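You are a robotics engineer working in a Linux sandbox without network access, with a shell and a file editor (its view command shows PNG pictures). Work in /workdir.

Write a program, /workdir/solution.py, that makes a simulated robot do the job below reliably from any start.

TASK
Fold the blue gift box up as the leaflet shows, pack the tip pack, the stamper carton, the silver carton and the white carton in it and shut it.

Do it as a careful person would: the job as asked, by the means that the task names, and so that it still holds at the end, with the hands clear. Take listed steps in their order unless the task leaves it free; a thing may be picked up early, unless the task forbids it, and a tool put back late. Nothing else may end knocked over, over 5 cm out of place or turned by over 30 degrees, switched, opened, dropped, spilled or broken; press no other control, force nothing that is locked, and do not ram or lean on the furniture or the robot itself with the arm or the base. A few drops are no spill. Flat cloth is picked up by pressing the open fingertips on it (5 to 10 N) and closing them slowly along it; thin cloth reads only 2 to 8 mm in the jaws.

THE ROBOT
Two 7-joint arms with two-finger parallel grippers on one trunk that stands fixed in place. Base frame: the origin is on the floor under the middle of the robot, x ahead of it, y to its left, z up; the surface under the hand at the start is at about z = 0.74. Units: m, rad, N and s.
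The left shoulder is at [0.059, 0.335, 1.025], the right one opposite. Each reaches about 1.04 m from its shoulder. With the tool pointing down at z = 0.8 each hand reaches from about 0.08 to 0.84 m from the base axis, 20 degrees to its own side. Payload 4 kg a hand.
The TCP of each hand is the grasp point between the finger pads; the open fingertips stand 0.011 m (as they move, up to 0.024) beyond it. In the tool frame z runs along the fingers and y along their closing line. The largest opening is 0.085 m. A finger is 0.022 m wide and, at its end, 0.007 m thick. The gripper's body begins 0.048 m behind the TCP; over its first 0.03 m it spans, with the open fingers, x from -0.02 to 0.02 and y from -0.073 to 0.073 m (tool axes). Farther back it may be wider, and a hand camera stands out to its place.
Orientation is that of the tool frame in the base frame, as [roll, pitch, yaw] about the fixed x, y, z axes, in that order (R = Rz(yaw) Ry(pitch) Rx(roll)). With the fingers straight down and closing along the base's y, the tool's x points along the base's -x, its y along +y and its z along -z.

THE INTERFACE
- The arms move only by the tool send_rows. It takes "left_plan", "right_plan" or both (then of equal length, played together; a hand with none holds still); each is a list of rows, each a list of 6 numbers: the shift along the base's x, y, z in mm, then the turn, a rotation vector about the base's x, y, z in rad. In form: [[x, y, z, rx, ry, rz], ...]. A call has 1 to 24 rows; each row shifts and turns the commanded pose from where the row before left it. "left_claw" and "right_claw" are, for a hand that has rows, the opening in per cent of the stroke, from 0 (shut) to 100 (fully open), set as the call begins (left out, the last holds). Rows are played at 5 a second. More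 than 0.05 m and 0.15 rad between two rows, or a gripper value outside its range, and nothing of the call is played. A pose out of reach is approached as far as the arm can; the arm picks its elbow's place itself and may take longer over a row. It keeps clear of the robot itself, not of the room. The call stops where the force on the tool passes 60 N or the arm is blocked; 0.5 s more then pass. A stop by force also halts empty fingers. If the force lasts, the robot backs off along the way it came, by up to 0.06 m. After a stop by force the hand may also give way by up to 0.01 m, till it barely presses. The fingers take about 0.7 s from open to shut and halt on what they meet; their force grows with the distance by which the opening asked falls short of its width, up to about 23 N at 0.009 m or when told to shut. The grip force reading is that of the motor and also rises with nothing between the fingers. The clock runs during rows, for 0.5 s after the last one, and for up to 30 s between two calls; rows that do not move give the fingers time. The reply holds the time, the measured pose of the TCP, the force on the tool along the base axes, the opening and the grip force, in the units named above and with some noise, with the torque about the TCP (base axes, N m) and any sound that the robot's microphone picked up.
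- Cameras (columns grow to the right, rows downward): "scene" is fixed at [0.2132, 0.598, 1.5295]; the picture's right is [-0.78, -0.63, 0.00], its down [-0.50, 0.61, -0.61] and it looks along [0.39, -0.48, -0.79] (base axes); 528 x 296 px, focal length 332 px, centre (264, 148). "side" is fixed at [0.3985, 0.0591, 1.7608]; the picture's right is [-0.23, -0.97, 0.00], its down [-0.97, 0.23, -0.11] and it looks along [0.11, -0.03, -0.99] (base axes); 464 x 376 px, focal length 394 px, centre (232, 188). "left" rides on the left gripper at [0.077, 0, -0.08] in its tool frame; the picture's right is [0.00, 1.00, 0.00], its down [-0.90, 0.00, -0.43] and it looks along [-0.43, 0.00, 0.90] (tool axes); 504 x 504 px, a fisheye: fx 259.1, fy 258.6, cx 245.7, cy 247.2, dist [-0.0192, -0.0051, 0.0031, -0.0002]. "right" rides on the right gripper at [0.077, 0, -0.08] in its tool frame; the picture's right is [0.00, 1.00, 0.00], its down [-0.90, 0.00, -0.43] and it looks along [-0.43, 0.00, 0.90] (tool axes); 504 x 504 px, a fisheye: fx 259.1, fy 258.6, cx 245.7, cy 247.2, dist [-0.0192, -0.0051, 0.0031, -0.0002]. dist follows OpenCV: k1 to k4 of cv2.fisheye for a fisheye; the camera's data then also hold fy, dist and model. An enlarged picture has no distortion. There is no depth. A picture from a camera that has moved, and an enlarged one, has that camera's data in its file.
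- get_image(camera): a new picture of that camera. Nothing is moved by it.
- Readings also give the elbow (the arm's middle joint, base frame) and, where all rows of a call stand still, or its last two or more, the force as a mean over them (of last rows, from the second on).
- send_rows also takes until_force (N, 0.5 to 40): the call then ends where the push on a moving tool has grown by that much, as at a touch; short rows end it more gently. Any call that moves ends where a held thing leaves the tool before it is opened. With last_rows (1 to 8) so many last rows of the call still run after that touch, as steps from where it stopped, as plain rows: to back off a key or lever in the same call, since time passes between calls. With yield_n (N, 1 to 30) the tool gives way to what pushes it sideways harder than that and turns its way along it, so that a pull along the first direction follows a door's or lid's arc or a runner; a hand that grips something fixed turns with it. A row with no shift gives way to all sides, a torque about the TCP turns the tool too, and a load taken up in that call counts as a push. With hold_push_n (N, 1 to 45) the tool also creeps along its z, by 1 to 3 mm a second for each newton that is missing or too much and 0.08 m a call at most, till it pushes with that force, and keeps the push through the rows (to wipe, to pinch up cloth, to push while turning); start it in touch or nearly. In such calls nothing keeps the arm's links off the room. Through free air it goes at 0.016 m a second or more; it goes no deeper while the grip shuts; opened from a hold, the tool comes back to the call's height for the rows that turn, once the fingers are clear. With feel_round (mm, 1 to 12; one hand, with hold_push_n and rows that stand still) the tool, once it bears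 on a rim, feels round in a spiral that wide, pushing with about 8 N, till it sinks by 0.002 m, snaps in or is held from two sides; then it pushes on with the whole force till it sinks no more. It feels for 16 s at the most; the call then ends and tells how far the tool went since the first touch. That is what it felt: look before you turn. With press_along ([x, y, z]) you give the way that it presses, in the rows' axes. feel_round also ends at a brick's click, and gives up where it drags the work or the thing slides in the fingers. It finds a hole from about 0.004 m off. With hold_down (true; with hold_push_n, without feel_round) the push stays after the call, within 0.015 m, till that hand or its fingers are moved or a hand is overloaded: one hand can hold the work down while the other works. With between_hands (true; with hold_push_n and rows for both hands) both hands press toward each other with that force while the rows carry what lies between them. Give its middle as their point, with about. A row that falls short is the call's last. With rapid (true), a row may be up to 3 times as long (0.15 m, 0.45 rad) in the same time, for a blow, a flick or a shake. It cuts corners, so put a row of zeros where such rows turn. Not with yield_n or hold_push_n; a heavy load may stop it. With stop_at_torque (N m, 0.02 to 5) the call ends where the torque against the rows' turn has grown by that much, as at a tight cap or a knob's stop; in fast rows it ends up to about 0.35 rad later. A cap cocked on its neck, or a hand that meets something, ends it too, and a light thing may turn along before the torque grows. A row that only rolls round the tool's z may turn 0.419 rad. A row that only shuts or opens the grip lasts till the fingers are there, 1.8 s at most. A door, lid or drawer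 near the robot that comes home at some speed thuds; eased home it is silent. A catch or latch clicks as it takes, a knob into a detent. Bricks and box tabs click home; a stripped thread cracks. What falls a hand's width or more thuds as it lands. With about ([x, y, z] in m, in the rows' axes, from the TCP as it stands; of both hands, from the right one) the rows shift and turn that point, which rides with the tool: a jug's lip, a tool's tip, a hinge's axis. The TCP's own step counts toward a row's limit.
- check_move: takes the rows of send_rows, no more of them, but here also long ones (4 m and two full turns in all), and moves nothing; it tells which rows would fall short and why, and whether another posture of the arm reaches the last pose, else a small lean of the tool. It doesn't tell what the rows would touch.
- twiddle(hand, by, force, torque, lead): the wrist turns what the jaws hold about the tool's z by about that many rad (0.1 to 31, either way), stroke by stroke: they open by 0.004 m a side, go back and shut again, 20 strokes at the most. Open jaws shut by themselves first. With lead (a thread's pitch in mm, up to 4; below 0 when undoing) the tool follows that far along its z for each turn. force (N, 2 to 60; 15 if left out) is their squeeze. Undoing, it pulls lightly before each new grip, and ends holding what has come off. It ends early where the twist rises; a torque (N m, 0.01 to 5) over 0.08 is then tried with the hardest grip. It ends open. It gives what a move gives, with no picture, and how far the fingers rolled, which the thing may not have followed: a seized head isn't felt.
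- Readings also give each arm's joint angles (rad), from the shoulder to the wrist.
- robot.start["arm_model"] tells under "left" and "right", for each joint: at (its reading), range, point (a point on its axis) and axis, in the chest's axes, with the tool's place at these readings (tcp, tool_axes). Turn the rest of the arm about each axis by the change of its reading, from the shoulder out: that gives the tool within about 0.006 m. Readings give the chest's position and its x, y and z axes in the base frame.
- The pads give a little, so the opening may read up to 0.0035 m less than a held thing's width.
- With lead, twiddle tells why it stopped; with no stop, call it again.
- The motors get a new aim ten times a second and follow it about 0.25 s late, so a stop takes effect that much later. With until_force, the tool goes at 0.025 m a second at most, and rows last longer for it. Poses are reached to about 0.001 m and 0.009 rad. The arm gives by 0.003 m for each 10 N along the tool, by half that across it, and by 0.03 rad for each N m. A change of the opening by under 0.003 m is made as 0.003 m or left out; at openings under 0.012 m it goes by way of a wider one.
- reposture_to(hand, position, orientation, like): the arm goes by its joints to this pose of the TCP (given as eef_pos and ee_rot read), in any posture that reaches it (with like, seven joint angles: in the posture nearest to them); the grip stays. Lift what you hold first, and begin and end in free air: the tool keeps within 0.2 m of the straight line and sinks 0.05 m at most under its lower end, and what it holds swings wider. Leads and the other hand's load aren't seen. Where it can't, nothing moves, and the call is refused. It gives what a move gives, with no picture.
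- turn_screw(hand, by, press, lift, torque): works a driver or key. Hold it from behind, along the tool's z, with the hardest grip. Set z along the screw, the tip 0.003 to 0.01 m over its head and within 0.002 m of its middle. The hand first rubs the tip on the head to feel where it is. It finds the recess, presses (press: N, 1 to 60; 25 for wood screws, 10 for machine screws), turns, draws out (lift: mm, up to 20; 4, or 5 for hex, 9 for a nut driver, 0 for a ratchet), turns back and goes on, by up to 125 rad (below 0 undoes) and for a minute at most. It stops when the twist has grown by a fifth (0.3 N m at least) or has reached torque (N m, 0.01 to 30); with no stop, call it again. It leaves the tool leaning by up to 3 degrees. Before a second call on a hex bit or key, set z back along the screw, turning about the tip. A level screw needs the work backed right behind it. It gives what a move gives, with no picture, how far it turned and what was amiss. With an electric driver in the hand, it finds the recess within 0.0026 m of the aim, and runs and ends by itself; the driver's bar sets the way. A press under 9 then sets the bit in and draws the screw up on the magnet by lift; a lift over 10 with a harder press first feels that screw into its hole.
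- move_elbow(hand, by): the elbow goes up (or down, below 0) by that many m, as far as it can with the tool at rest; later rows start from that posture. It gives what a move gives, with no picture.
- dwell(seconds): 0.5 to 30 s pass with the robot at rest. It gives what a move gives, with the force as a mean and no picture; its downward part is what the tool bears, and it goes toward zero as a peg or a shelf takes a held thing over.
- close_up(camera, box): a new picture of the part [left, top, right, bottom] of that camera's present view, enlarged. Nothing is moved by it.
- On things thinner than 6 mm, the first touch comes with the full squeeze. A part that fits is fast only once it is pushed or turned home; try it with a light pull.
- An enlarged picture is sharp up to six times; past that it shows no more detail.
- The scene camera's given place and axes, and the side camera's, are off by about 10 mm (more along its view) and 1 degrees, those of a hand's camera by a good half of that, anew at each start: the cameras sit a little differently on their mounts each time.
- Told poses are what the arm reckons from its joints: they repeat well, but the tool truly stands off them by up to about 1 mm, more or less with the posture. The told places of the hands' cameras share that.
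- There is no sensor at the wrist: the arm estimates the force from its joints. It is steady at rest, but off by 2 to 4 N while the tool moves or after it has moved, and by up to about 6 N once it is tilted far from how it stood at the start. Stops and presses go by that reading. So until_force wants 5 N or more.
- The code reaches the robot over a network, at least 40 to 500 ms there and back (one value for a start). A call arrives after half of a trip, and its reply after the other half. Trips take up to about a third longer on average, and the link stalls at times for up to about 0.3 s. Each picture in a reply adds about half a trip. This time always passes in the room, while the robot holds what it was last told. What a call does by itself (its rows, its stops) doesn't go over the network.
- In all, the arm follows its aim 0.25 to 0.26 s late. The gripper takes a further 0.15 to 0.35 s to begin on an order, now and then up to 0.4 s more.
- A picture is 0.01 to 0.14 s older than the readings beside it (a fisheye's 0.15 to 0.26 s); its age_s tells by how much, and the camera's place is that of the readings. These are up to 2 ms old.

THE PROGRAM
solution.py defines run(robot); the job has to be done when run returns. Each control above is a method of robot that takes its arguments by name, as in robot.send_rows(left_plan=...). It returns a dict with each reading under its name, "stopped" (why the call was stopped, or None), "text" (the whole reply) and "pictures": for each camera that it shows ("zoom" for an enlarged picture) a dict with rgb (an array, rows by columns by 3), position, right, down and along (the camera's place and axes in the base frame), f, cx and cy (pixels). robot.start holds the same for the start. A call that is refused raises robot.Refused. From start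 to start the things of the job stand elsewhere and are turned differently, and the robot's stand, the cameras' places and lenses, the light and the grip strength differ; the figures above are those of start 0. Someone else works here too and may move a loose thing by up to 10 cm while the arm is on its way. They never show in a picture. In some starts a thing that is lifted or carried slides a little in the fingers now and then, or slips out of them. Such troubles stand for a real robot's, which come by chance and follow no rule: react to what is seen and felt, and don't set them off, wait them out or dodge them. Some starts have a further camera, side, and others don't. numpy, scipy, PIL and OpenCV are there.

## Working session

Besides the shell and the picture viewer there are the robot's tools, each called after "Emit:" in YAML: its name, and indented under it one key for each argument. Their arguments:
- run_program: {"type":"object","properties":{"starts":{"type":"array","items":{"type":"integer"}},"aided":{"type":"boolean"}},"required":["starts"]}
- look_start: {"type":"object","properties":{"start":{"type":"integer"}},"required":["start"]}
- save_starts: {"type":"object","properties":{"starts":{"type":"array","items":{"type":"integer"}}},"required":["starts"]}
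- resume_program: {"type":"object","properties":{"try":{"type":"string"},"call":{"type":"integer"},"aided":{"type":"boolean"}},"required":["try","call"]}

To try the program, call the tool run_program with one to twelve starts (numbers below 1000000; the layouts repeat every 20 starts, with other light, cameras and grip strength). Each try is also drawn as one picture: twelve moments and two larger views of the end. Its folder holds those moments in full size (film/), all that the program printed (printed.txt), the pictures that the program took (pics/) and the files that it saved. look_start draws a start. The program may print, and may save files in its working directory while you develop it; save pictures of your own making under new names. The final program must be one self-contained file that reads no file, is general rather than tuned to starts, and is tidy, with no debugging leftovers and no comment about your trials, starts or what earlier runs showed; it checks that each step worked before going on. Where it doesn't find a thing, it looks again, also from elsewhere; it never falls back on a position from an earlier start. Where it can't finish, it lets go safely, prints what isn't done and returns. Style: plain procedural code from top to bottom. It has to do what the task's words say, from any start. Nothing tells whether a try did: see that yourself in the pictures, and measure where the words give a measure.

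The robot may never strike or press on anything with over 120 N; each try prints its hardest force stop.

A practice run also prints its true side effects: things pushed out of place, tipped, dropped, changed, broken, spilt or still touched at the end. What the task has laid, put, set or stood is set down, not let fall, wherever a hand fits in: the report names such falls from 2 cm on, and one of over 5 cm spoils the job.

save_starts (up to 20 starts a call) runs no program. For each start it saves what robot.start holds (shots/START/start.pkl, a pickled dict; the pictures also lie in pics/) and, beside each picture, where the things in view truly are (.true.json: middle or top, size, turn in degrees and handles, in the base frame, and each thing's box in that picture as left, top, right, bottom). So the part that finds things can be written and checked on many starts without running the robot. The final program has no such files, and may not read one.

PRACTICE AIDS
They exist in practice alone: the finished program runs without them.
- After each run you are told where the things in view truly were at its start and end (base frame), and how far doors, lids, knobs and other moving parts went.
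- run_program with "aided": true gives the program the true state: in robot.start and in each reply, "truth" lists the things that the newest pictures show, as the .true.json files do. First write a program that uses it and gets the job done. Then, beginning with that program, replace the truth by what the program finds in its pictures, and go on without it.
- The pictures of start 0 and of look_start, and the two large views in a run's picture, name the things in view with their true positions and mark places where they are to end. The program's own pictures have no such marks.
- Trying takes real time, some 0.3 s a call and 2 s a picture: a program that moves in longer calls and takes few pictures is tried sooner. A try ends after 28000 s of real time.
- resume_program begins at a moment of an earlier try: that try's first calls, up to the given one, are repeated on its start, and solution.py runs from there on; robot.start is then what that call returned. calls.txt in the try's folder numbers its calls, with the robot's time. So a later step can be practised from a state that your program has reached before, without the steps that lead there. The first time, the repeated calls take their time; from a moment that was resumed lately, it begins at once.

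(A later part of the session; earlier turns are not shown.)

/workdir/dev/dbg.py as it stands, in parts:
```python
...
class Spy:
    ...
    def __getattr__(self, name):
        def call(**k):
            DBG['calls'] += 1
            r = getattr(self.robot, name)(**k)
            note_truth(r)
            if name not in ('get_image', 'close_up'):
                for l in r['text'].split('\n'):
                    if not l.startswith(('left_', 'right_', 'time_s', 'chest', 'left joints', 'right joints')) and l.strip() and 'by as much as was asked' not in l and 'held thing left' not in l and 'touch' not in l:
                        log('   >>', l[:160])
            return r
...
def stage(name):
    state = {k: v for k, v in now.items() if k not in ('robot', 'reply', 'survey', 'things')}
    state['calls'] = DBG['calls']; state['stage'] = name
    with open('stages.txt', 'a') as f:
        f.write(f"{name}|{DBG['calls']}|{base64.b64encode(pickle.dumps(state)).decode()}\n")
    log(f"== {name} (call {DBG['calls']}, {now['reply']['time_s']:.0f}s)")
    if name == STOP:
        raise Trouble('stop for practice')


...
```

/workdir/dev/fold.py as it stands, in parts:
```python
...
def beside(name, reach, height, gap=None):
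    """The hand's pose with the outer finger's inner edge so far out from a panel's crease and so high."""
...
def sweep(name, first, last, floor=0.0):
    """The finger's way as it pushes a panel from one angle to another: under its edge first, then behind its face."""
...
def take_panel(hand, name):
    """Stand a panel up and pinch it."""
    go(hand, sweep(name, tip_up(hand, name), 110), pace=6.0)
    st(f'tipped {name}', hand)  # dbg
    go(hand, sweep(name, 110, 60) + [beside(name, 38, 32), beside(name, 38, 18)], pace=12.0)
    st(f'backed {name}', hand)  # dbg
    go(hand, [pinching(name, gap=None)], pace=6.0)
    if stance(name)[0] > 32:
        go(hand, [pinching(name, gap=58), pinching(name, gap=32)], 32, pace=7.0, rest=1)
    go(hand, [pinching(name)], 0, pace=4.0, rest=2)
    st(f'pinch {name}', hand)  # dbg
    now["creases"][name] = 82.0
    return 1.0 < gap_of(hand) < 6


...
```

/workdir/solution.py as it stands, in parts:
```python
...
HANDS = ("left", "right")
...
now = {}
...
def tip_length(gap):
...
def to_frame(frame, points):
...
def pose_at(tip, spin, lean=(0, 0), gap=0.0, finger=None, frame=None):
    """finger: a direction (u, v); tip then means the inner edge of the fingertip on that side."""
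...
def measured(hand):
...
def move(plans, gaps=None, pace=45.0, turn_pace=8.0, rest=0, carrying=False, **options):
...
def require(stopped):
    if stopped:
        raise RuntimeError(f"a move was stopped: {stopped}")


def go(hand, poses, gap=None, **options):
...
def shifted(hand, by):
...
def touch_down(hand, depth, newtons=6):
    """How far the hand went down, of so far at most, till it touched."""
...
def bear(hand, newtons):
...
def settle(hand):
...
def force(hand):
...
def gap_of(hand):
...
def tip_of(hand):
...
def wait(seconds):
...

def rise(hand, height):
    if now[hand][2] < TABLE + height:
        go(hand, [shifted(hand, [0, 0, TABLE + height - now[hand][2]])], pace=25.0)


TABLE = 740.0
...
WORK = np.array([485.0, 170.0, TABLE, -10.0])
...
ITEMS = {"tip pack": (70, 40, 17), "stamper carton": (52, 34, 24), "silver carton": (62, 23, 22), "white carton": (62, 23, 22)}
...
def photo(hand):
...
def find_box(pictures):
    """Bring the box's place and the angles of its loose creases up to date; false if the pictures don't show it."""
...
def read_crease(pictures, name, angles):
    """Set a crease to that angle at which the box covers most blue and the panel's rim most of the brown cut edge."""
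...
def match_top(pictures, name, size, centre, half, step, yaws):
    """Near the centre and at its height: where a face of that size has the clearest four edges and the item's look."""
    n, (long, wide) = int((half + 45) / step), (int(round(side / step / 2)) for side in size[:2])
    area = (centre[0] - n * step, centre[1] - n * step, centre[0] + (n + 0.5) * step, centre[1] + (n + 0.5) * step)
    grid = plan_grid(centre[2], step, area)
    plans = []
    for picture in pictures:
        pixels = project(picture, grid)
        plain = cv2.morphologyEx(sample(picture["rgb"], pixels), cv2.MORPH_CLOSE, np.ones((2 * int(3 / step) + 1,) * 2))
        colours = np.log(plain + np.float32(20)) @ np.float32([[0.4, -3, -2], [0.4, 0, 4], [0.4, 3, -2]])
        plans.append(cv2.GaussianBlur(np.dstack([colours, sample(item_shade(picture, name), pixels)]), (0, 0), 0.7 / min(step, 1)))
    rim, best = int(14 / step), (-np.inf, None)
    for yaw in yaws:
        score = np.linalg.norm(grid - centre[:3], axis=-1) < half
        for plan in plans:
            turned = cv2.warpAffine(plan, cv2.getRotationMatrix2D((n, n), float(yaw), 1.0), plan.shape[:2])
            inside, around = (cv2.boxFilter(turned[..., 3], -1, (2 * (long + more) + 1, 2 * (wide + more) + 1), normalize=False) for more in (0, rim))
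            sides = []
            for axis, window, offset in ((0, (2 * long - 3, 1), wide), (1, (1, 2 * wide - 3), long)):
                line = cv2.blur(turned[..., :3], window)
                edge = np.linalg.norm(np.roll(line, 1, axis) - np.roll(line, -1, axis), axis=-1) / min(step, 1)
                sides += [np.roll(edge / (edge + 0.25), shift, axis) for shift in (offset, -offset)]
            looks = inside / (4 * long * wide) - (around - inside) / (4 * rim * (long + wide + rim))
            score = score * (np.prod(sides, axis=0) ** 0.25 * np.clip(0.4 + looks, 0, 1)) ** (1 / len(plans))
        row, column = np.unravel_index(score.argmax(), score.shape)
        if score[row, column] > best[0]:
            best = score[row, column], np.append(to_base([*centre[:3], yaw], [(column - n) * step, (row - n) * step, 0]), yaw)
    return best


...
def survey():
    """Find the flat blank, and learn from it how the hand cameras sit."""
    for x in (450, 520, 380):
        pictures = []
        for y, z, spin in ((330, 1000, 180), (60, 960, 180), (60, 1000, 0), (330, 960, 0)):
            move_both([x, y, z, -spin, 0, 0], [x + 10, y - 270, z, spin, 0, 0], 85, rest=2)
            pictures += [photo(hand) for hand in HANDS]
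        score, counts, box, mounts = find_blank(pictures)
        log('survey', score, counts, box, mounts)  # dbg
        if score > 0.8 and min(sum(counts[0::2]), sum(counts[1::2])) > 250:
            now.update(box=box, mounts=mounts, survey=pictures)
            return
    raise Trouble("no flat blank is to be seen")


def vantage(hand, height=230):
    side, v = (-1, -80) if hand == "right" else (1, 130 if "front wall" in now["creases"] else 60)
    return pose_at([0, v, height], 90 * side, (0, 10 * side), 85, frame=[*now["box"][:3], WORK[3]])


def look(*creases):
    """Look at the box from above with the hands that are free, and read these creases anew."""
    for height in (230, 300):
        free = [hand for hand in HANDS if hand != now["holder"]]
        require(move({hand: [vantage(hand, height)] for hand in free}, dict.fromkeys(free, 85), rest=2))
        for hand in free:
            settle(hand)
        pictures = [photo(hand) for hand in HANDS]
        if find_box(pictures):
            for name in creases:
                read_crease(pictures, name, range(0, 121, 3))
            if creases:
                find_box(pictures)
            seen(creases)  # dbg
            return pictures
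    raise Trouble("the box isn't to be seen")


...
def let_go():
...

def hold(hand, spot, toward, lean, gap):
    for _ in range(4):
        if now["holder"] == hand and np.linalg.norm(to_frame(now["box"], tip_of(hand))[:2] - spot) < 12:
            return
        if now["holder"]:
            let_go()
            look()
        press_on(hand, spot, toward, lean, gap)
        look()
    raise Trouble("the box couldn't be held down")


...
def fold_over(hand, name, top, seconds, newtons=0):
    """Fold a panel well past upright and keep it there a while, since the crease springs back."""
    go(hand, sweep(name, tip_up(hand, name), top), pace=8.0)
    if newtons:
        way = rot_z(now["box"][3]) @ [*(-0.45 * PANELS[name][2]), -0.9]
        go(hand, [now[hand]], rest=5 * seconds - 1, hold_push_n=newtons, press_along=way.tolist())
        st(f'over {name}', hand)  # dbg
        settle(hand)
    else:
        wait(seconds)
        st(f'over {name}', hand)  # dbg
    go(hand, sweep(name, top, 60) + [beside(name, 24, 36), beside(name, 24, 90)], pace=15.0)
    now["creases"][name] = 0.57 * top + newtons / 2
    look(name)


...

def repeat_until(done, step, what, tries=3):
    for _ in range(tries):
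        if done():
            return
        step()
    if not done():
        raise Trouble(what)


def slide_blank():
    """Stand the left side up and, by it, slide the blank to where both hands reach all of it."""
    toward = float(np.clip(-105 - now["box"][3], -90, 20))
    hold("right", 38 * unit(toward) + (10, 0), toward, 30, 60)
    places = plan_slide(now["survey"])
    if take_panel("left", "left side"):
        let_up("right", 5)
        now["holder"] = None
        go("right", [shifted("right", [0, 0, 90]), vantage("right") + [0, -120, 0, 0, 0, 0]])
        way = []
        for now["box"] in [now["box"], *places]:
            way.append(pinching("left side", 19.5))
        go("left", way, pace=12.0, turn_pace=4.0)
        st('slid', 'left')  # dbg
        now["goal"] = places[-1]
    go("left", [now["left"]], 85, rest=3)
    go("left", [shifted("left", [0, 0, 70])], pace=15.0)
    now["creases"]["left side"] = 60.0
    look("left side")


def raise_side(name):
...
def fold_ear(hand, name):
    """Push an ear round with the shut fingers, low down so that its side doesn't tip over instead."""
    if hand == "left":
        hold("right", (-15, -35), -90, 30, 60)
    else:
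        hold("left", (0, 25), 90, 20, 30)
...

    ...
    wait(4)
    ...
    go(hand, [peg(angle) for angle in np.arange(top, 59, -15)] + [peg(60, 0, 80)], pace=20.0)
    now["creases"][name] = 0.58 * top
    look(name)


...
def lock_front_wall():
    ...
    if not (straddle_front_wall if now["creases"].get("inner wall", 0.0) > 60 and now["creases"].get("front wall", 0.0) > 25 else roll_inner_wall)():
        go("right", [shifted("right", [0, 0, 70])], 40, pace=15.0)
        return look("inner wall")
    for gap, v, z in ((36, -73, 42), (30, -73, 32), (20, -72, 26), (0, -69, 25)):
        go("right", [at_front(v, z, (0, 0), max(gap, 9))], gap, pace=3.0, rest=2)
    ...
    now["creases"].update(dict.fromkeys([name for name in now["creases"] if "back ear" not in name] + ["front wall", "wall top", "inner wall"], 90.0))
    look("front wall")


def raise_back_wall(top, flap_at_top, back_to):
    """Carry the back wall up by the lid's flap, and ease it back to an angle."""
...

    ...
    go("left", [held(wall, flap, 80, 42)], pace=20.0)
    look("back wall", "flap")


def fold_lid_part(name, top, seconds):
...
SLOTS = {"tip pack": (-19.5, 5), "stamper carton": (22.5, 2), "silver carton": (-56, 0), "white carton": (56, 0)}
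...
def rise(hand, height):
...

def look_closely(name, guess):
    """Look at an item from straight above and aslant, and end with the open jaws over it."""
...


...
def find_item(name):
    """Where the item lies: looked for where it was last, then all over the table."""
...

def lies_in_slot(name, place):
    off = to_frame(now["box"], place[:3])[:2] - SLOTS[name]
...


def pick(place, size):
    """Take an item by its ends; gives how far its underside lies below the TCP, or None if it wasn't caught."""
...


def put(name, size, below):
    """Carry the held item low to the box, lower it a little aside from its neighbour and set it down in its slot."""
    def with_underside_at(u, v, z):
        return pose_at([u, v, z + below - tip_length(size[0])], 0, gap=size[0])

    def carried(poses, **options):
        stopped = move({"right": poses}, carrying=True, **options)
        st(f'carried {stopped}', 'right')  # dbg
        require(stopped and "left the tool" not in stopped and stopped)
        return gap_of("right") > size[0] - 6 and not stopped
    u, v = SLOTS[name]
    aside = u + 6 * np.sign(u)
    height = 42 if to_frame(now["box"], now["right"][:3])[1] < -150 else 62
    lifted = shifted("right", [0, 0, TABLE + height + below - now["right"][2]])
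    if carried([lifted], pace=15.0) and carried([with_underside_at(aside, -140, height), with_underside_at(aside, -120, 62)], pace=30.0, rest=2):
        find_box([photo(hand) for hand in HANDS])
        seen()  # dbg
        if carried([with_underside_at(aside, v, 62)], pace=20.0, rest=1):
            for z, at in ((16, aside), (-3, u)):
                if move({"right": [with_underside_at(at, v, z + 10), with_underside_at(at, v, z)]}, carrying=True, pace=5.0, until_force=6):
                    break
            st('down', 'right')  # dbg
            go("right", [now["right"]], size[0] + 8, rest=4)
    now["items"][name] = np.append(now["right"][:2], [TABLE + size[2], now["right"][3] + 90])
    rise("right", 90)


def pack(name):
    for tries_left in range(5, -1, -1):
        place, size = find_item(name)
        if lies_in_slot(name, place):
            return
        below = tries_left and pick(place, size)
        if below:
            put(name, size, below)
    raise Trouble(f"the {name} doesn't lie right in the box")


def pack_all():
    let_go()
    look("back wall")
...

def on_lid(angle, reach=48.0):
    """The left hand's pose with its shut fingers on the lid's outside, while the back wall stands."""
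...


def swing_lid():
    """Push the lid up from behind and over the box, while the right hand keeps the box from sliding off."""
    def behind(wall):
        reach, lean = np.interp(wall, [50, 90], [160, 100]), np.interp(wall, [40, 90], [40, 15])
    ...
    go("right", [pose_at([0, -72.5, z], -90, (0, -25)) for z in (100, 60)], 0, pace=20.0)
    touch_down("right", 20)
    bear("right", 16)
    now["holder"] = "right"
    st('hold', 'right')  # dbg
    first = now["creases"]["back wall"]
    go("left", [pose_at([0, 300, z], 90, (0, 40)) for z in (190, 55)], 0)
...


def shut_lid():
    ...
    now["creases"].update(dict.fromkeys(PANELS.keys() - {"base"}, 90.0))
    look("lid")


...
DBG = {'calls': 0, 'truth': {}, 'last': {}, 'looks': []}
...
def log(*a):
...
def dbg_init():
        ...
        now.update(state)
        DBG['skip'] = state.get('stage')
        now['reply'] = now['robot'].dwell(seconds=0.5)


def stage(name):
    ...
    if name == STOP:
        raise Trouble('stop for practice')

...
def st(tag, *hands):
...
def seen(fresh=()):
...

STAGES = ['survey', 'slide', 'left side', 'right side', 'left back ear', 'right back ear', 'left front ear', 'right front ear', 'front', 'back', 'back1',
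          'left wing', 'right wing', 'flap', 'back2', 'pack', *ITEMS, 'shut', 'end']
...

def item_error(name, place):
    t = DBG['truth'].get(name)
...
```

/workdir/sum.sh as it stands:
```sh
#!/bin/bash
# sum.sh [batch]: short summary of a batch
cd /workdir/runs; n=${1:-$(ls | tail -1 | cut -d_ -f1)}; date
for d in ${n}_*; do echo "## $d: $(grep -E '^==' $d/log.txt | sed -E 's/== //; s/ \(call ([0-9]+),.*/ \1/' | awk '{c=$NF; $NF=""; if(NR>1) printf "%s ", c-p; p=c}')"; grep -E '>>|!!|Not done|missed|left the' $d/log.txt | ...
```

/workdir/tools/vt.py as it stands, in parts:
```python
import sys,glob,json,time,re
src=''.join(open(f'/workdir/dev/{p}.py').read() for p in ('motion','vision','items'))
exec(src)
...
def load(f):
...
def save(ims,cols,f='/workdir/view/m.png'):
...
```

```bash
cd /workdir
cat > tools/ed.py <<'E'
def src(p): return open('/workdir/dev/'+p+'.py').read()
def between(p,a,b):
    s=src(p); i=s.index(a); return s[i:s.index(b,i)] if b else s[i:]
def edit(p,*pairs):
    s=src(p)
    for a,b in pairs:
        if a not in s: print('MISSING in',p,':',a[:80]); continue
        s=s.replace(a,b)
    open('/workdir/dev/'+p+'.py','w').write(s)
E
python3 - <<'E'
exec(open('/workdir/tools/ed.py').read())
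edit('fold',(between('fold','def repeat_until','def slide_blank'),''),('raise Trouble','raise RuntimeError'),
('''    side, v = (-1, -80) if hand == "right" else (1, 130 if "front wall" in now["creases"] else 60)
    return pose_at([0, v, height], 90 * side, (0, 10 * side), 85, frame=[*now["box"][:3], WORK[3]])
''','''    """A pose from which the hand's camera sees the box; the left one stands farther back as the work goes on."""
    v, lean = (190, 20) if now["creases"].get("back wall", 0.0) > 20 else (130, 10) if "front wall" in now["creases"] else (60, 10)
    v, lean = (-80, -10) if hand == "right" else (v, lean)
    return pose_at([0, v, height], 90 * np.sign(lean), (0, lean), 85, frame=[*now["box"][:3], WORK[3]])
'''),
('read_crease(pictures, name, range(0, 121, 3))','read_crease(pictures, name, range(0, 91 if name in ("lid", "flap") else 121, 3))'),
('''            return pictures
    raise''','''            return
    raise'''),
('''    now["creases"][name] = 0.57 * top + newtons / 2
    look(name)
''','''    now["creases"][name] = 0.57 * top + newtons / 2
'''),
('''    now["creases"]["left side"] = 60.0
    look("left side")
''','''    now["creases"]["left side"] = 60.0
'''),
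('''    now["creases"][name] = 0.58 * top
    look(name)
''','''    now["creases"][name] = 0.58 * top
'''),
('''        go("right", [shifted("right", [0, 0, 70])], 40, pace=15.0)
        return look("inner wall")
''','''        raise RuntimeError("the inner wall wasn't caught")
'''),
('''    look("front wall")
''',''),
('''    look("back wall", "flap")
''',''),
('''def hold(hand, spot''','''def stand_clear():
    """Open the jaws a little and lift both hands off the work."""
    let_go()
    wait(0.5)
    for hand in HANDS:
        settle(hand)
        move({hand: [now[hand]]}, {hand: gap_of(hand) + 20}, rest=3)
        move({hand: [shifted(hand, [0, 0, max(TABLE + 140 - now[hand][2], 0)])]}, pace=15.0)


def hold(hand, spot'''))
edit('items',
('''        score = np.linalg.norm(grid - centre[:3], axis=-1) < half
''','''        score = np.linalg.norm(grid - centre[:3], axis=-1) < half
        for other in now["packed"] - {name}:
            score &= np.linalg.norm((grid - centre[:3] - to_frame(np.append(centre[:3], yaw), now["items"][other][:3]))[..., :2], axis=-1) > 12
'''))
edit('pack',(between('pack','def rise','def look_closely'),''),(between('pack','def lies_in_slot','def pick('),'''def lies_in_slot(name, place, slack):
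    off = to_frame(now["box"], place[:3])[:2] - SLOTS[name]
    return abs(off[0]) < slack and abs(off[1]) < slack + 5 and abs((place[3] - now["box"][3]) % 180 - 90) < 1.6 * slack


'''),(between('pack','def put(','def on_lid'),'''def put(name, size, below):
    """Carry the held item low to the box, lower it a little aside from its neighbour and set it down in its slot."""
    def underside_at(u, v, z):
        return pose_at([u, v, z + below - tip_length(size[0])], 0, gap=size[0])

    def carried(poses, **options):
        stopped = move({"right": poses}, carrying=True, **options)
        st(f'carried {stopped}', 'right')  # dbg
        return not stopped and gap_of("right") > size[0] - 6
    u, v = SLOTS[name]
    aside = u + 6 * np.sign(u)
    height = 42 if to_frame(now["box"], now["right"][:3])[1] < -150 else 62
    held = carried([shifted("right", [0, 0, TABLE + height + below - now["right"][2]])], pace=15.0)
    if held and carried([underside_at(aside, -140, height), underside_at(aside, -120, 62)], pace=30.0, rest=2):
        find_box([photo(hand) for hand in HANDS])
        seen()  # dbg
        held = carried([underside_at(aside, v, 62)], pace=20.0, rest=1)
        held = held and carried([underside_at(aside, v, 20), underside_at(u, v, 6)], pace=5.0, until_force=6)
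    if gap_of("right") > size[0] - 6 and force("right")[2] < 5:
        touch_down("right", now["right"][2] - below - TABLE + 3)
    st('down', 'right')  # dbg
    go("right", [now["right"]], size[0] + 8, rest=4)
    now["items"][name] = np.append(now["right"][:2], [TABLE + size[2], now["right"][3] + 90])
    rise("right", 90)


def pack(name, slack):
    """Take the item and put it in till it is seen to lie in its slot."""
    for tries_left in range(5, -1, -1):
        try:
            place, size = find_item(name)
            if lies_in_slot(name, place, slack if tries_left > 2 else 9):
                return now["packed"].add(name)
            below = tries_left and pick(place, size)
            if below:
                put(name, size, below)
        except RuntimeError as trouble:
            print(f"Packing the {name}: {trouble}")
            log('!!', trouble)  # dbg
            stand_clear()
    raise RuntimeError(f"the {name} doesn't lie in the box")


'''),('raise Trouble','raise RuntimeError'),
('''    touch_down("right", 20)
    bear("right", 16)
    now["holder"] = "right"
    st('hold', 'right')  # dbg
''','''    if not 8 < touch_down("right", 20) < 18:
        raise RuntimeError("the front wall wasn't felt")
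    bear("right", 16)
    now["holder"] = "right"
    look()
    st('hold', 'right')  # dbg
    if np.any(np.abs(to_frame(now["box"], tip_of("right"))[:2] - (0, -72.5)) > (15, 5)):
        raise RuntimeError("the box has moved")
'''),
('''    swing_lid()
''','''    look()
    swing_lid()
'''),
('''    look("lid")
''','''    wait(4)
'''))
edit('dbg',("raise Trouble('stop for practice')","raise KeyError('stop for practice')"),(between('dbg','STAGES = [','def item_error'),'''PHASES = ['survey', 'fold_up', 'pack_up', 'shut']


def todo(name):
    if PHASES.index(name) < PHASES.index(now.get('phase', 'survey')):
        return False
    now['phase'] = name
    if name != 'survey':
        stage(name)
    return True


'''),("        DBG['skip'] = state.get('stage')\n","        now.setdefault('phase', 'pack_up' if state['stage'] in ('pack', *ITEMS) else 'shut' if state['stage'] == 'shut' else 'fold_up')\n"))
open('/workdir/dev/main.py','w').write('''

def attempt(step, *creases):
    """Do a step, back off if it goes wrong, and see how its creases stand."""
    try:
        step()
    except RuntimeError as trouble:
        print(f"At the {creases[0]}: {trouble}")
        log('!!', trouble)  # dbg
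        stand_clear()
    look(*creases)


def fold(name, wanted, step, *others):
    """Work at a crease till it is seen to stay at the wanted angle; after three tries a little less will do."""
    stage(name + str(wanted))  # dbg
    for _ in range(3):
        if now["creases"].get(name, 0.0) < wanted:
            attempt(step, name, *others)
    if now["creases"][name] < 0.88 * wanted:
        raise RuntimeError(f"the {name} doesn't stay folded")


def fold_up():
    for _ in range(4):
        if "goal" not in now or np.abs(now["box"] - now["goal"]).max() > 25:
            attempt(slide_blank, "left side")
    if "goal" not in now or np.abs(now["box"] - now["goal"]).max() > 40:
        raise RuntimeError("the blank couldn't be slid into reach")
    for name in ("left side", "right side"):
        fold(name, 74, lambda: raise_side(name))
    for hand, name in (("left", "left back ear"), ("left", "right back ear"), ("right", "left front ear"), ("right", "right front ear")):
        fold(name, 65, lambda: fold_ear(hand, name))
    fold("front wall", 82, lock_front_wall)
    fold("flap", 28, lambda: fold_lid_part("flap", 92, 2))
    fold("back wall", 3, lambda: raise_back_wall(90, 20, 0), "flap")
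    for name in ("left wing", "right wing"):
        fold(name, 84, lambda: fold_lid_part(name, 162, 4))
    fold("flap", 50, lambda: fold_lid_part("flap", 112, 2))
    fold("back wall", 20, lambda: raise_back_wall(80, 40, 40))


def pack_up():
    let_go()
    look("back wall")
    for slack in (4.5, 9):
        for name in ITEMS:
            stage(name + str(slack))  # dbg
            pack(name, slack)
    rise("right", 120)


def shut():
    fold("lid", 86, shut_lid)


def run(robot):
    now.update(robot=robot, reply=robot.start, holder=None, creases={}, items={}, packed=set(), mounts=dict.fromkeys(HANDS, np.zeros(6)))
    now.update({hand: measured(hand) for hand in HANDS})
    dbg_init()  # dbg
    steps = [("finding the blank", survey), ("folding the box", fold_up), ("packing it", pack_up), ("shutting it", shut)]
    try:
        while steps:
            if todo(steps[0][1].__name__):  # dbg
                steps[0][1]()
            steps.pop(0)
        stage('end')  # dbg
        print("The box is folded, packed and shut.")
    except (RuntimeError, robot.Refused) as trouble:
        print(f"Not done: {', '.join(name for name, _ in steps)} ({trouble}).")
        log("Not done:", trouble)  # dbg
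        stand_clear()
''')
E
./mk.py; grep -n Trouble solution.py; cat runs/056_start30/calls.txt | cut -c1-200; sed -n '/== tip pack/,$p' runs/056_start22/log.txt | cut -c1-200 | head -24; grep -A8 '== front' runs/056_start29/log.txt | cut -c1-160
python3 tools/montage.py view/m.png 3 1.0 runs/056_start30/film/$(ls runs/056_start30/film | tail -1) runs/056_start22/film/$(ls runs/056_start22/film | tail -1) $(ls runs/056_start22/pics/*_right.png | tail -1)
```

```text
1152 lines
1 2.7 s send_rows
2 2.9 s get_image
3 3.1 s get_image
4 6.3 s send_rows
== tip pack (call 302, 676s)
   rough tip pack 0.69 [ 650.9 -120.1  765.    85. ] err[-0.1 -0.1] z0 0 t0 uv[ 194.4 -270.8   16. ]
   rough stamper carton 0.82 [ 578. -116.  772.   90.] err[0. 1.] z0 2 t0 uv[ 121.6 -277.6   20. ]
   rough silver carton 0.43 [ 510.7 -115.8  770.    85. ] err[-0.3 -0.8] z0 -1 t0 uv[  55.  -284.6   19. ]
   rough white carton 0.38 [ 448. -112.  770.   90.] err[1. 0.] z0 3 t0 uv[  -8.9 -290.2   19. ]
   fit tip pack 0.72 0.48 0.26 0.30 [ 651.5 -119.6  765.    85. ] (70, 40, 17) err[0.5 0.4] z0 0 t0 uv[ 194.4 -270.8   16. ]
712s grip r:[ 195.1 -270.    13.9] F[2. 1. 2.] g68.3 |  box[-0.6 -0.5] -0.3 t0
713s carried None r:[ 194.2 -270.2   46.7] F[ 1.  2. -3.] g68.3 |  box[-0.6 -0.5] -0.3 t0
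717s carried None r:[ -25.5 -120.    67.2] F[ 2.  1. -2.] g68.3 |  box[-0.6 -0.5] -0.3 t0
717s   look [494.7 175.7  -7.6] [225, 64] box[-0.5 -1.8] -0.4 t0 lbe=90/84 FLAP=64/58
721s carried stopped in row 6 (right hand): the held thing left the tool; the commanded pose is now the measured one r:[-25.4 -30.9  64.1] F[ 2.  0. -1.] g58.5 |  box[ 2.  17.7] -1.4 t0
   fit tip pack 0.21 0.16 [452.5 119.4 759.8 106.3] (70, 40, 17) err[-8.5 12.4] z-46 25 t54 uv[-24.3 -72.6  33. ]
   rough tip pack 0.26 [578. -98. 765.  90.] err[ 117. -205.] z-41 9 t54 uv[-24.3 -72.6  33. ]
   fit tip pack 0.24 0.21 0.19 0.22 [580.4 -95.9 765.   91. ] (70, 40, 17) err[ 119.4 -202.9] z-41 10 t54 uv[-24.3 -72.6  33. ]
   rough tip pack 0.60 [462. 114. 765.  90.] err[1. 7.] z-41 9 t54 uv[-24.3 -72.6  33. ]
   fit tip pack 0.39 0.38 0.27 0.29 [458.4 109.2 765.   96. ] (70, 40, 17) err[-2.6  2.2] z-41 15 t54 uv[-24.3 -72.6  33. ]
   rough tip pack 0.26 [ 578.1 -115.1  765.    80. ] err[ 117.1 -222.1] z-41 -1 t54 uv[-24.3 -72.6  33. ]
   fit tip pack 0.21 0.23 0.25 0.22 [ 588.  -130.8  788.    94. ] (70, 17, 40) err[ 127.  -237.8] z-18 13 t54 uv[-24.3 -72.6  33. ]
   rough tip pack 0.56 [461.2 102.8 765.   85. ] err[ 0.2 -4.2] z-41 4 t54 uv[-24.3 -72.6  33. ]
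   fit tip pack 0.44 0.41 0.32 0.30 [458.2 110.3 765.   89. ] (70, 40, 17) err[-2.8  3.3] z-41 8 t54 uv[-24.3 -72.6  33. ]
== front (call 134, 243s)
253s edge inner wall -0.6 r:[  44.8 -152.8    2.2] F[ -2. -16.   8.] g34.5 |  box[ 0.7 -0.8] 0.1 t0
258s tipped inner wall r:[ 45.2 -93.5  41.5] F[ 0. -0.  4.] g33.6 | WT=7 IW=108 box[0.3 1.1] 0.1 t0
260s backed inner wall r:[  45.6 -142.    24.5] F[1. 1. 4.] g36.1 | WT=0 IW=67 box[0.3 1.1] 0.1 t0
265s pinch inner wall r:[  44.7 -123.8   20.1] F[-1. -2.  5.] g33.6 | WT=3 IW=87 box[0.3 1.1] 0.1 t0
270s   look [494.3 170.3  -8.5] [60, 213] box[-0.3 -0.4] -0.5 t0 IW=55/54
281s tipped inner wall r:[ 44.2 -94.9  40. ] F[-0. -2.  0.] g32.0 | rfe=87 WT=7 IW=100 box[-0.1 -1.4] -0.5 t0
283s backed inner wall r:[  44.1 -143.6   20.5] F[0. 0. 1.] g32.0 | rfe=84 WT=1 IW=54 box[-0.1 -1.4] -0.5 t0
286s pinch inner wall r:[  44.1 -124.2   19.2] F[ 1. -0. -0.] g2.8 | FW=2 WT=4 IW=75 box[-0.3 -0.4] -0.5 t0
```

View /workdir/view/m.png

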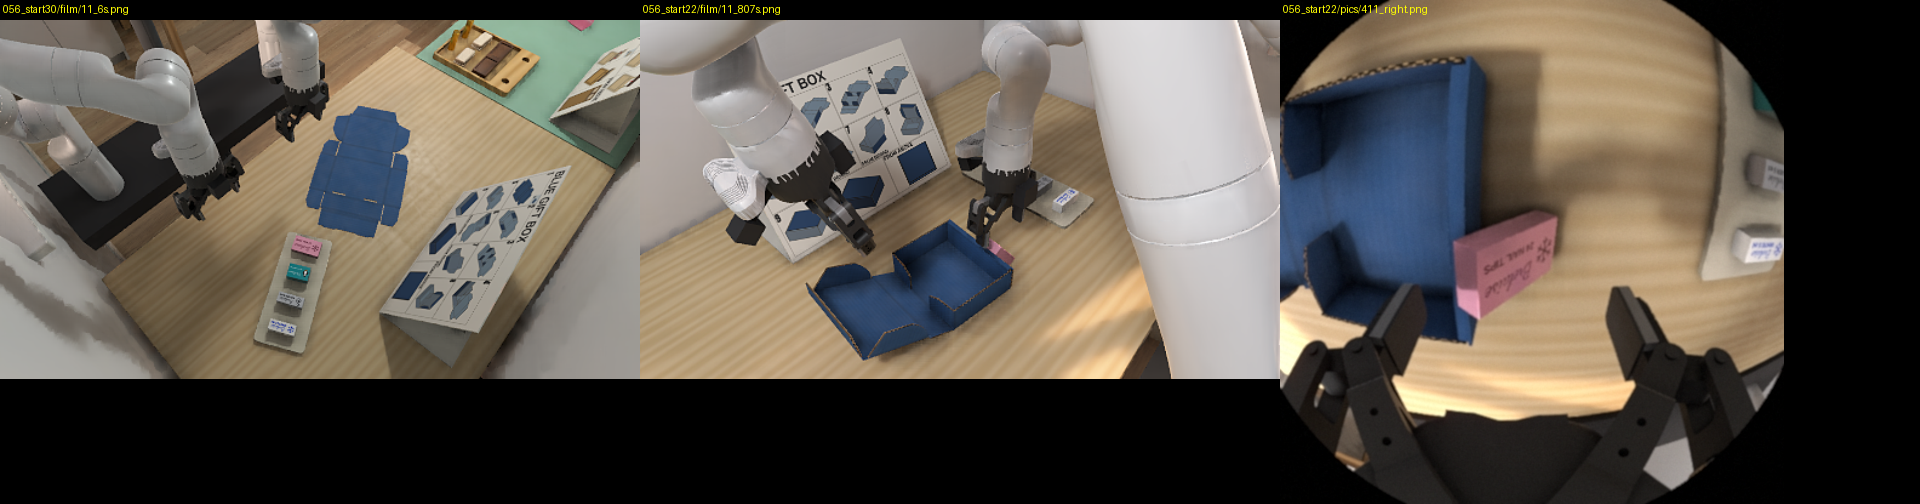

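```bash
cd /workdir && grep -E "^ *[0-9]+ 71[0-9]" runs/056_start22/calls.txt | head -20; ls runs/056_start22/pics/*.png | tail -22 | xargs -n1 basename | tr '\n' ' '; python3 - <<'E'
import glob,json
for r in ('056_start22','056_start20'):
    for f in sorted(glob.glob(f'/workdir/runs/{r}/pics/*_right.json')):
        d=json.load(open(f)); p=d['position']
        if 0.88<p[2]<0.93 and 0<p[1]<0.1 and p[0]>0.5: print(f,p)
E
ls runs/056_start22/pics | grep true | tail -3
```

```text
314 711.5 s send_rows
315 713.2 s send_rows
316 716.6 s send_rows
317 717.1 s get_image
318 717.9 s get_image
358_right.png 360_right.png 366_left.png 367_right.png 371_right.png 373_right.png 376_right.png 378_right.png 381_right.png 383_right.png 386_right.png 388_right.png 390_right.png 392_right.png 395_right.png 397_right.png 400_right.png 402_right.png 405_right.png 407_right.png 409_right.png 411_right.png /workdir/runs/056_start22/pics/367_right.json [0.5293, 0.0494, 0.9037]
/workdir/runs/056_start22/pics/411_right.json [0.538, 0.0969, 0.907]
/workdir/runs/056_start20/pics/365_right.json [0.5271, 0.0378, 0.9039]
/workdir/runs/056_start20/pics/386_right.json [0.5824, 0.0276, 0.9127]
/workdir/runs/056_start20/pics/428_right.json [0.6133, 0.0207, 0.9113]
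```

```bash
cd /workdir && python3 - <<'E'
exec(open('tools/vt.py').read())
ims=[cv2.imread(f'runs/{f}.png')[:,:,::-1] for f in ('056_start22/pics/367_right','056_start22/pics/366_left','056_start20/pics/365_right')]
save(ims,3)
E
```

```text
(no output)
```

View /workdir/view/m.png

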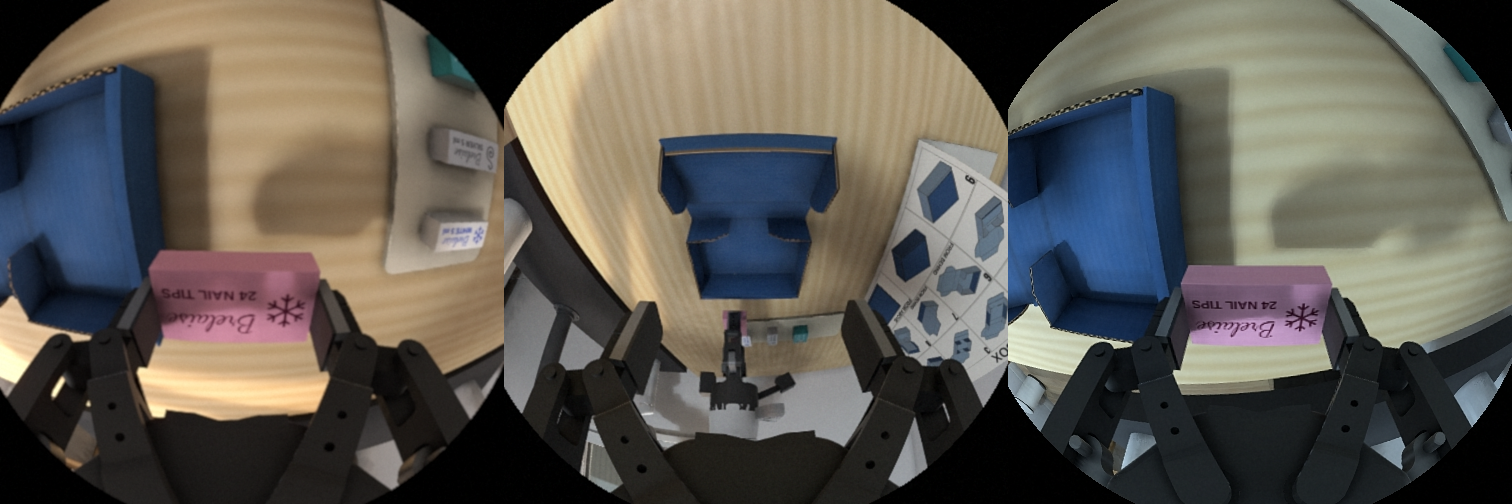

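```bash
cd /workdir
python3 - <<'E'
exec(open('/workdir/tools/ed.py').read())
edit('fold',('''sweep(name, 110, 60) + [beside(name, 38, 32), beside(name, 38, 18)], pace=12.0)''','''sweep(name, 110, 70) + [beside(name, 16, 66), beside(name, 40, 66), beside(name, 40, 18)], pace=12.0)'''))
edit('dbg',('''            if name not in ('get_image', 'close_up'):
''','''            if 'right_elbow' in r:
                DBG['elbow'] = min(DBG.get('elbow', 0), r['right_elbow'][1])
            if name not in ('get_image', 'close_up'):
'''),('''{now['reply']['time_s']:.0f}s)")
''','''{now['reply']['time_s']:.0f}s) elbow before {DBG.pop('elbow', 0)}")
'''))
E
cat > dev/x2.py <<'E'


def run(robot):
    now.update(robot=robot, reply=robot.start, holder=None, creases={}, mounts=dict.fromkeys(HANDS, np.zeros(6)))
    now.update({hand: measured(hand) for hand in HANDS})
    dbg_init()
    def el(tag): log(tag, now['reply']['right_elbow'], now['reply']['right_joint angles'], now['reply']['left_elbow'], now['reply']['chest position'] if 'chest position' in now['reply'] else '')
    el('start')
    now['reply'] = now['robot'].move_elbow(hand='right', by=0.2)
    el('up')
    x = 450
    for y, z, spin in ((330, 1000, 180), (60, 960, 180), (60, 1000, 0), (330, 960, 0)):
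        move({'left': [[x, y, z, -spin, 0, 0]], 'right': [[x + 10, y - 270, z, spin, 0, 0]]}, rest=2)
        el(f'{y} {spin}')
    for p in ([420, -240, 1000, 90, 0, 0], [420, -330, 1000, 90, 0, 0], [400, -400, 890, 50, 0, 0], [400, -400, 890, -110, 0, 0]):
        now['reply'] = now['robot'].move_elbow(hand='right', by=0.2)
        el('up')
        move({'right': [p]}, rest=2)
        el(str(p))
E
./mk.py extra=x2; python3 - <<'E'
import pickle
for s in range(20):
    d=pickle.load(open(f'/workdir/shots/{s}/start.pkl','rb')); print(s,d['right_elbow'],d['right_eef_pos'],d['left_elbow'],end=' | ' if s%2==0 else '\n')
E
```

```text
1173 lines
0 [0.2479, -0.4788, 1.3709] [0.4762, -0.2624, 1.0446] [0.2379, 0.3671, 1.4038] | 1 [0.171, -0.36, 1.4299] [0.4239, -0.1775, 1.0814] [0.226, 0.352, 1.4109]
2 [0.2319, -0.456, 1.388] [0.5046, -0.2985, 1.0583] [0.213, 0.341, 1.4171] | 3 [0.2639, -0.4438, 1.3749] [0.5171, -0.2796, 0.9786] [0.2671, 0.381, 1.3879]
4 [0.2401, -0.4539, 1.3851] [0.504, -0.2846, 1.0497] [0.295, 0.2909, 1.3721] | 5 [0.1269, -0.3199, 1.4399] [0.3936, -0.4766, 1.0728] [0.157, 0.2193, 1.419]
6 [0.2321, -0.424, 1.3971] [0.4841, -0.2474, 1.0177] [0.169, 0.34, 1.431] | 7 [0.2461, -0.459, 1.3799] [0.4813, -0.2507, 1.0602] [0.2842, 0.3431, 1.381]
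8 [0.248, -0.4038, 1.394] [0.499, -0.2153, 1.061] [0.281, 0.328, 1.3829] | 9 [0.1718, -0.4288, 1.418] [0.451, -0.3021, 1.041] [0.1829, 0.326, 1.4271]
10 [0.1889, -0.4151, 1.4162] [0.4147, -0.1984, 1.0738] [0.2711, 0.36, 1.3878] | 11 [0.2429, -0.4241, 1.392] [0.4866, -0.2424, 0.9982] [0.1851, 0.3239, 1.4269]
12 [0.2301, -0.5242, 1.3571] [0.4526, -0.3021, 1.0331] [0.216, 0.273, 1.4111] | 13 [0.262, -0.391, 1.3888] [0.505, -0.1994, 1.0258] [0.176, 0.337, 1.4288]
14 [0.2582, -0.2132, 1.377] [0.5472, -0.319, 1.0021] [0.2291, 0.3341, 1.4101] | 15 [0.2409, -0.4092, 1.396] [0.496, -0.2237, 1.0662] [0.2669, 0.4448, 1.373]
16 [0.1949, -0.3509, 1.4229] [0.4329, -0.1541, 1.0564] [0.266, 0.382, 1.388] | 17 [0.229, -0.4139, 1.4011] [0.4845, -0.2469, 1.0148] [0.2208, 0.3749, 1.411]
18 [0.156, -0.4269, 1.423] [0.4419, -0.316, 1.045] [0.209, 0.299, 1.4169] | 19 [0.209, -0.2689, 1.4141] [0.4783, -0.4063, 1.0164] [0.2759, 0.3139, 1.385]
```

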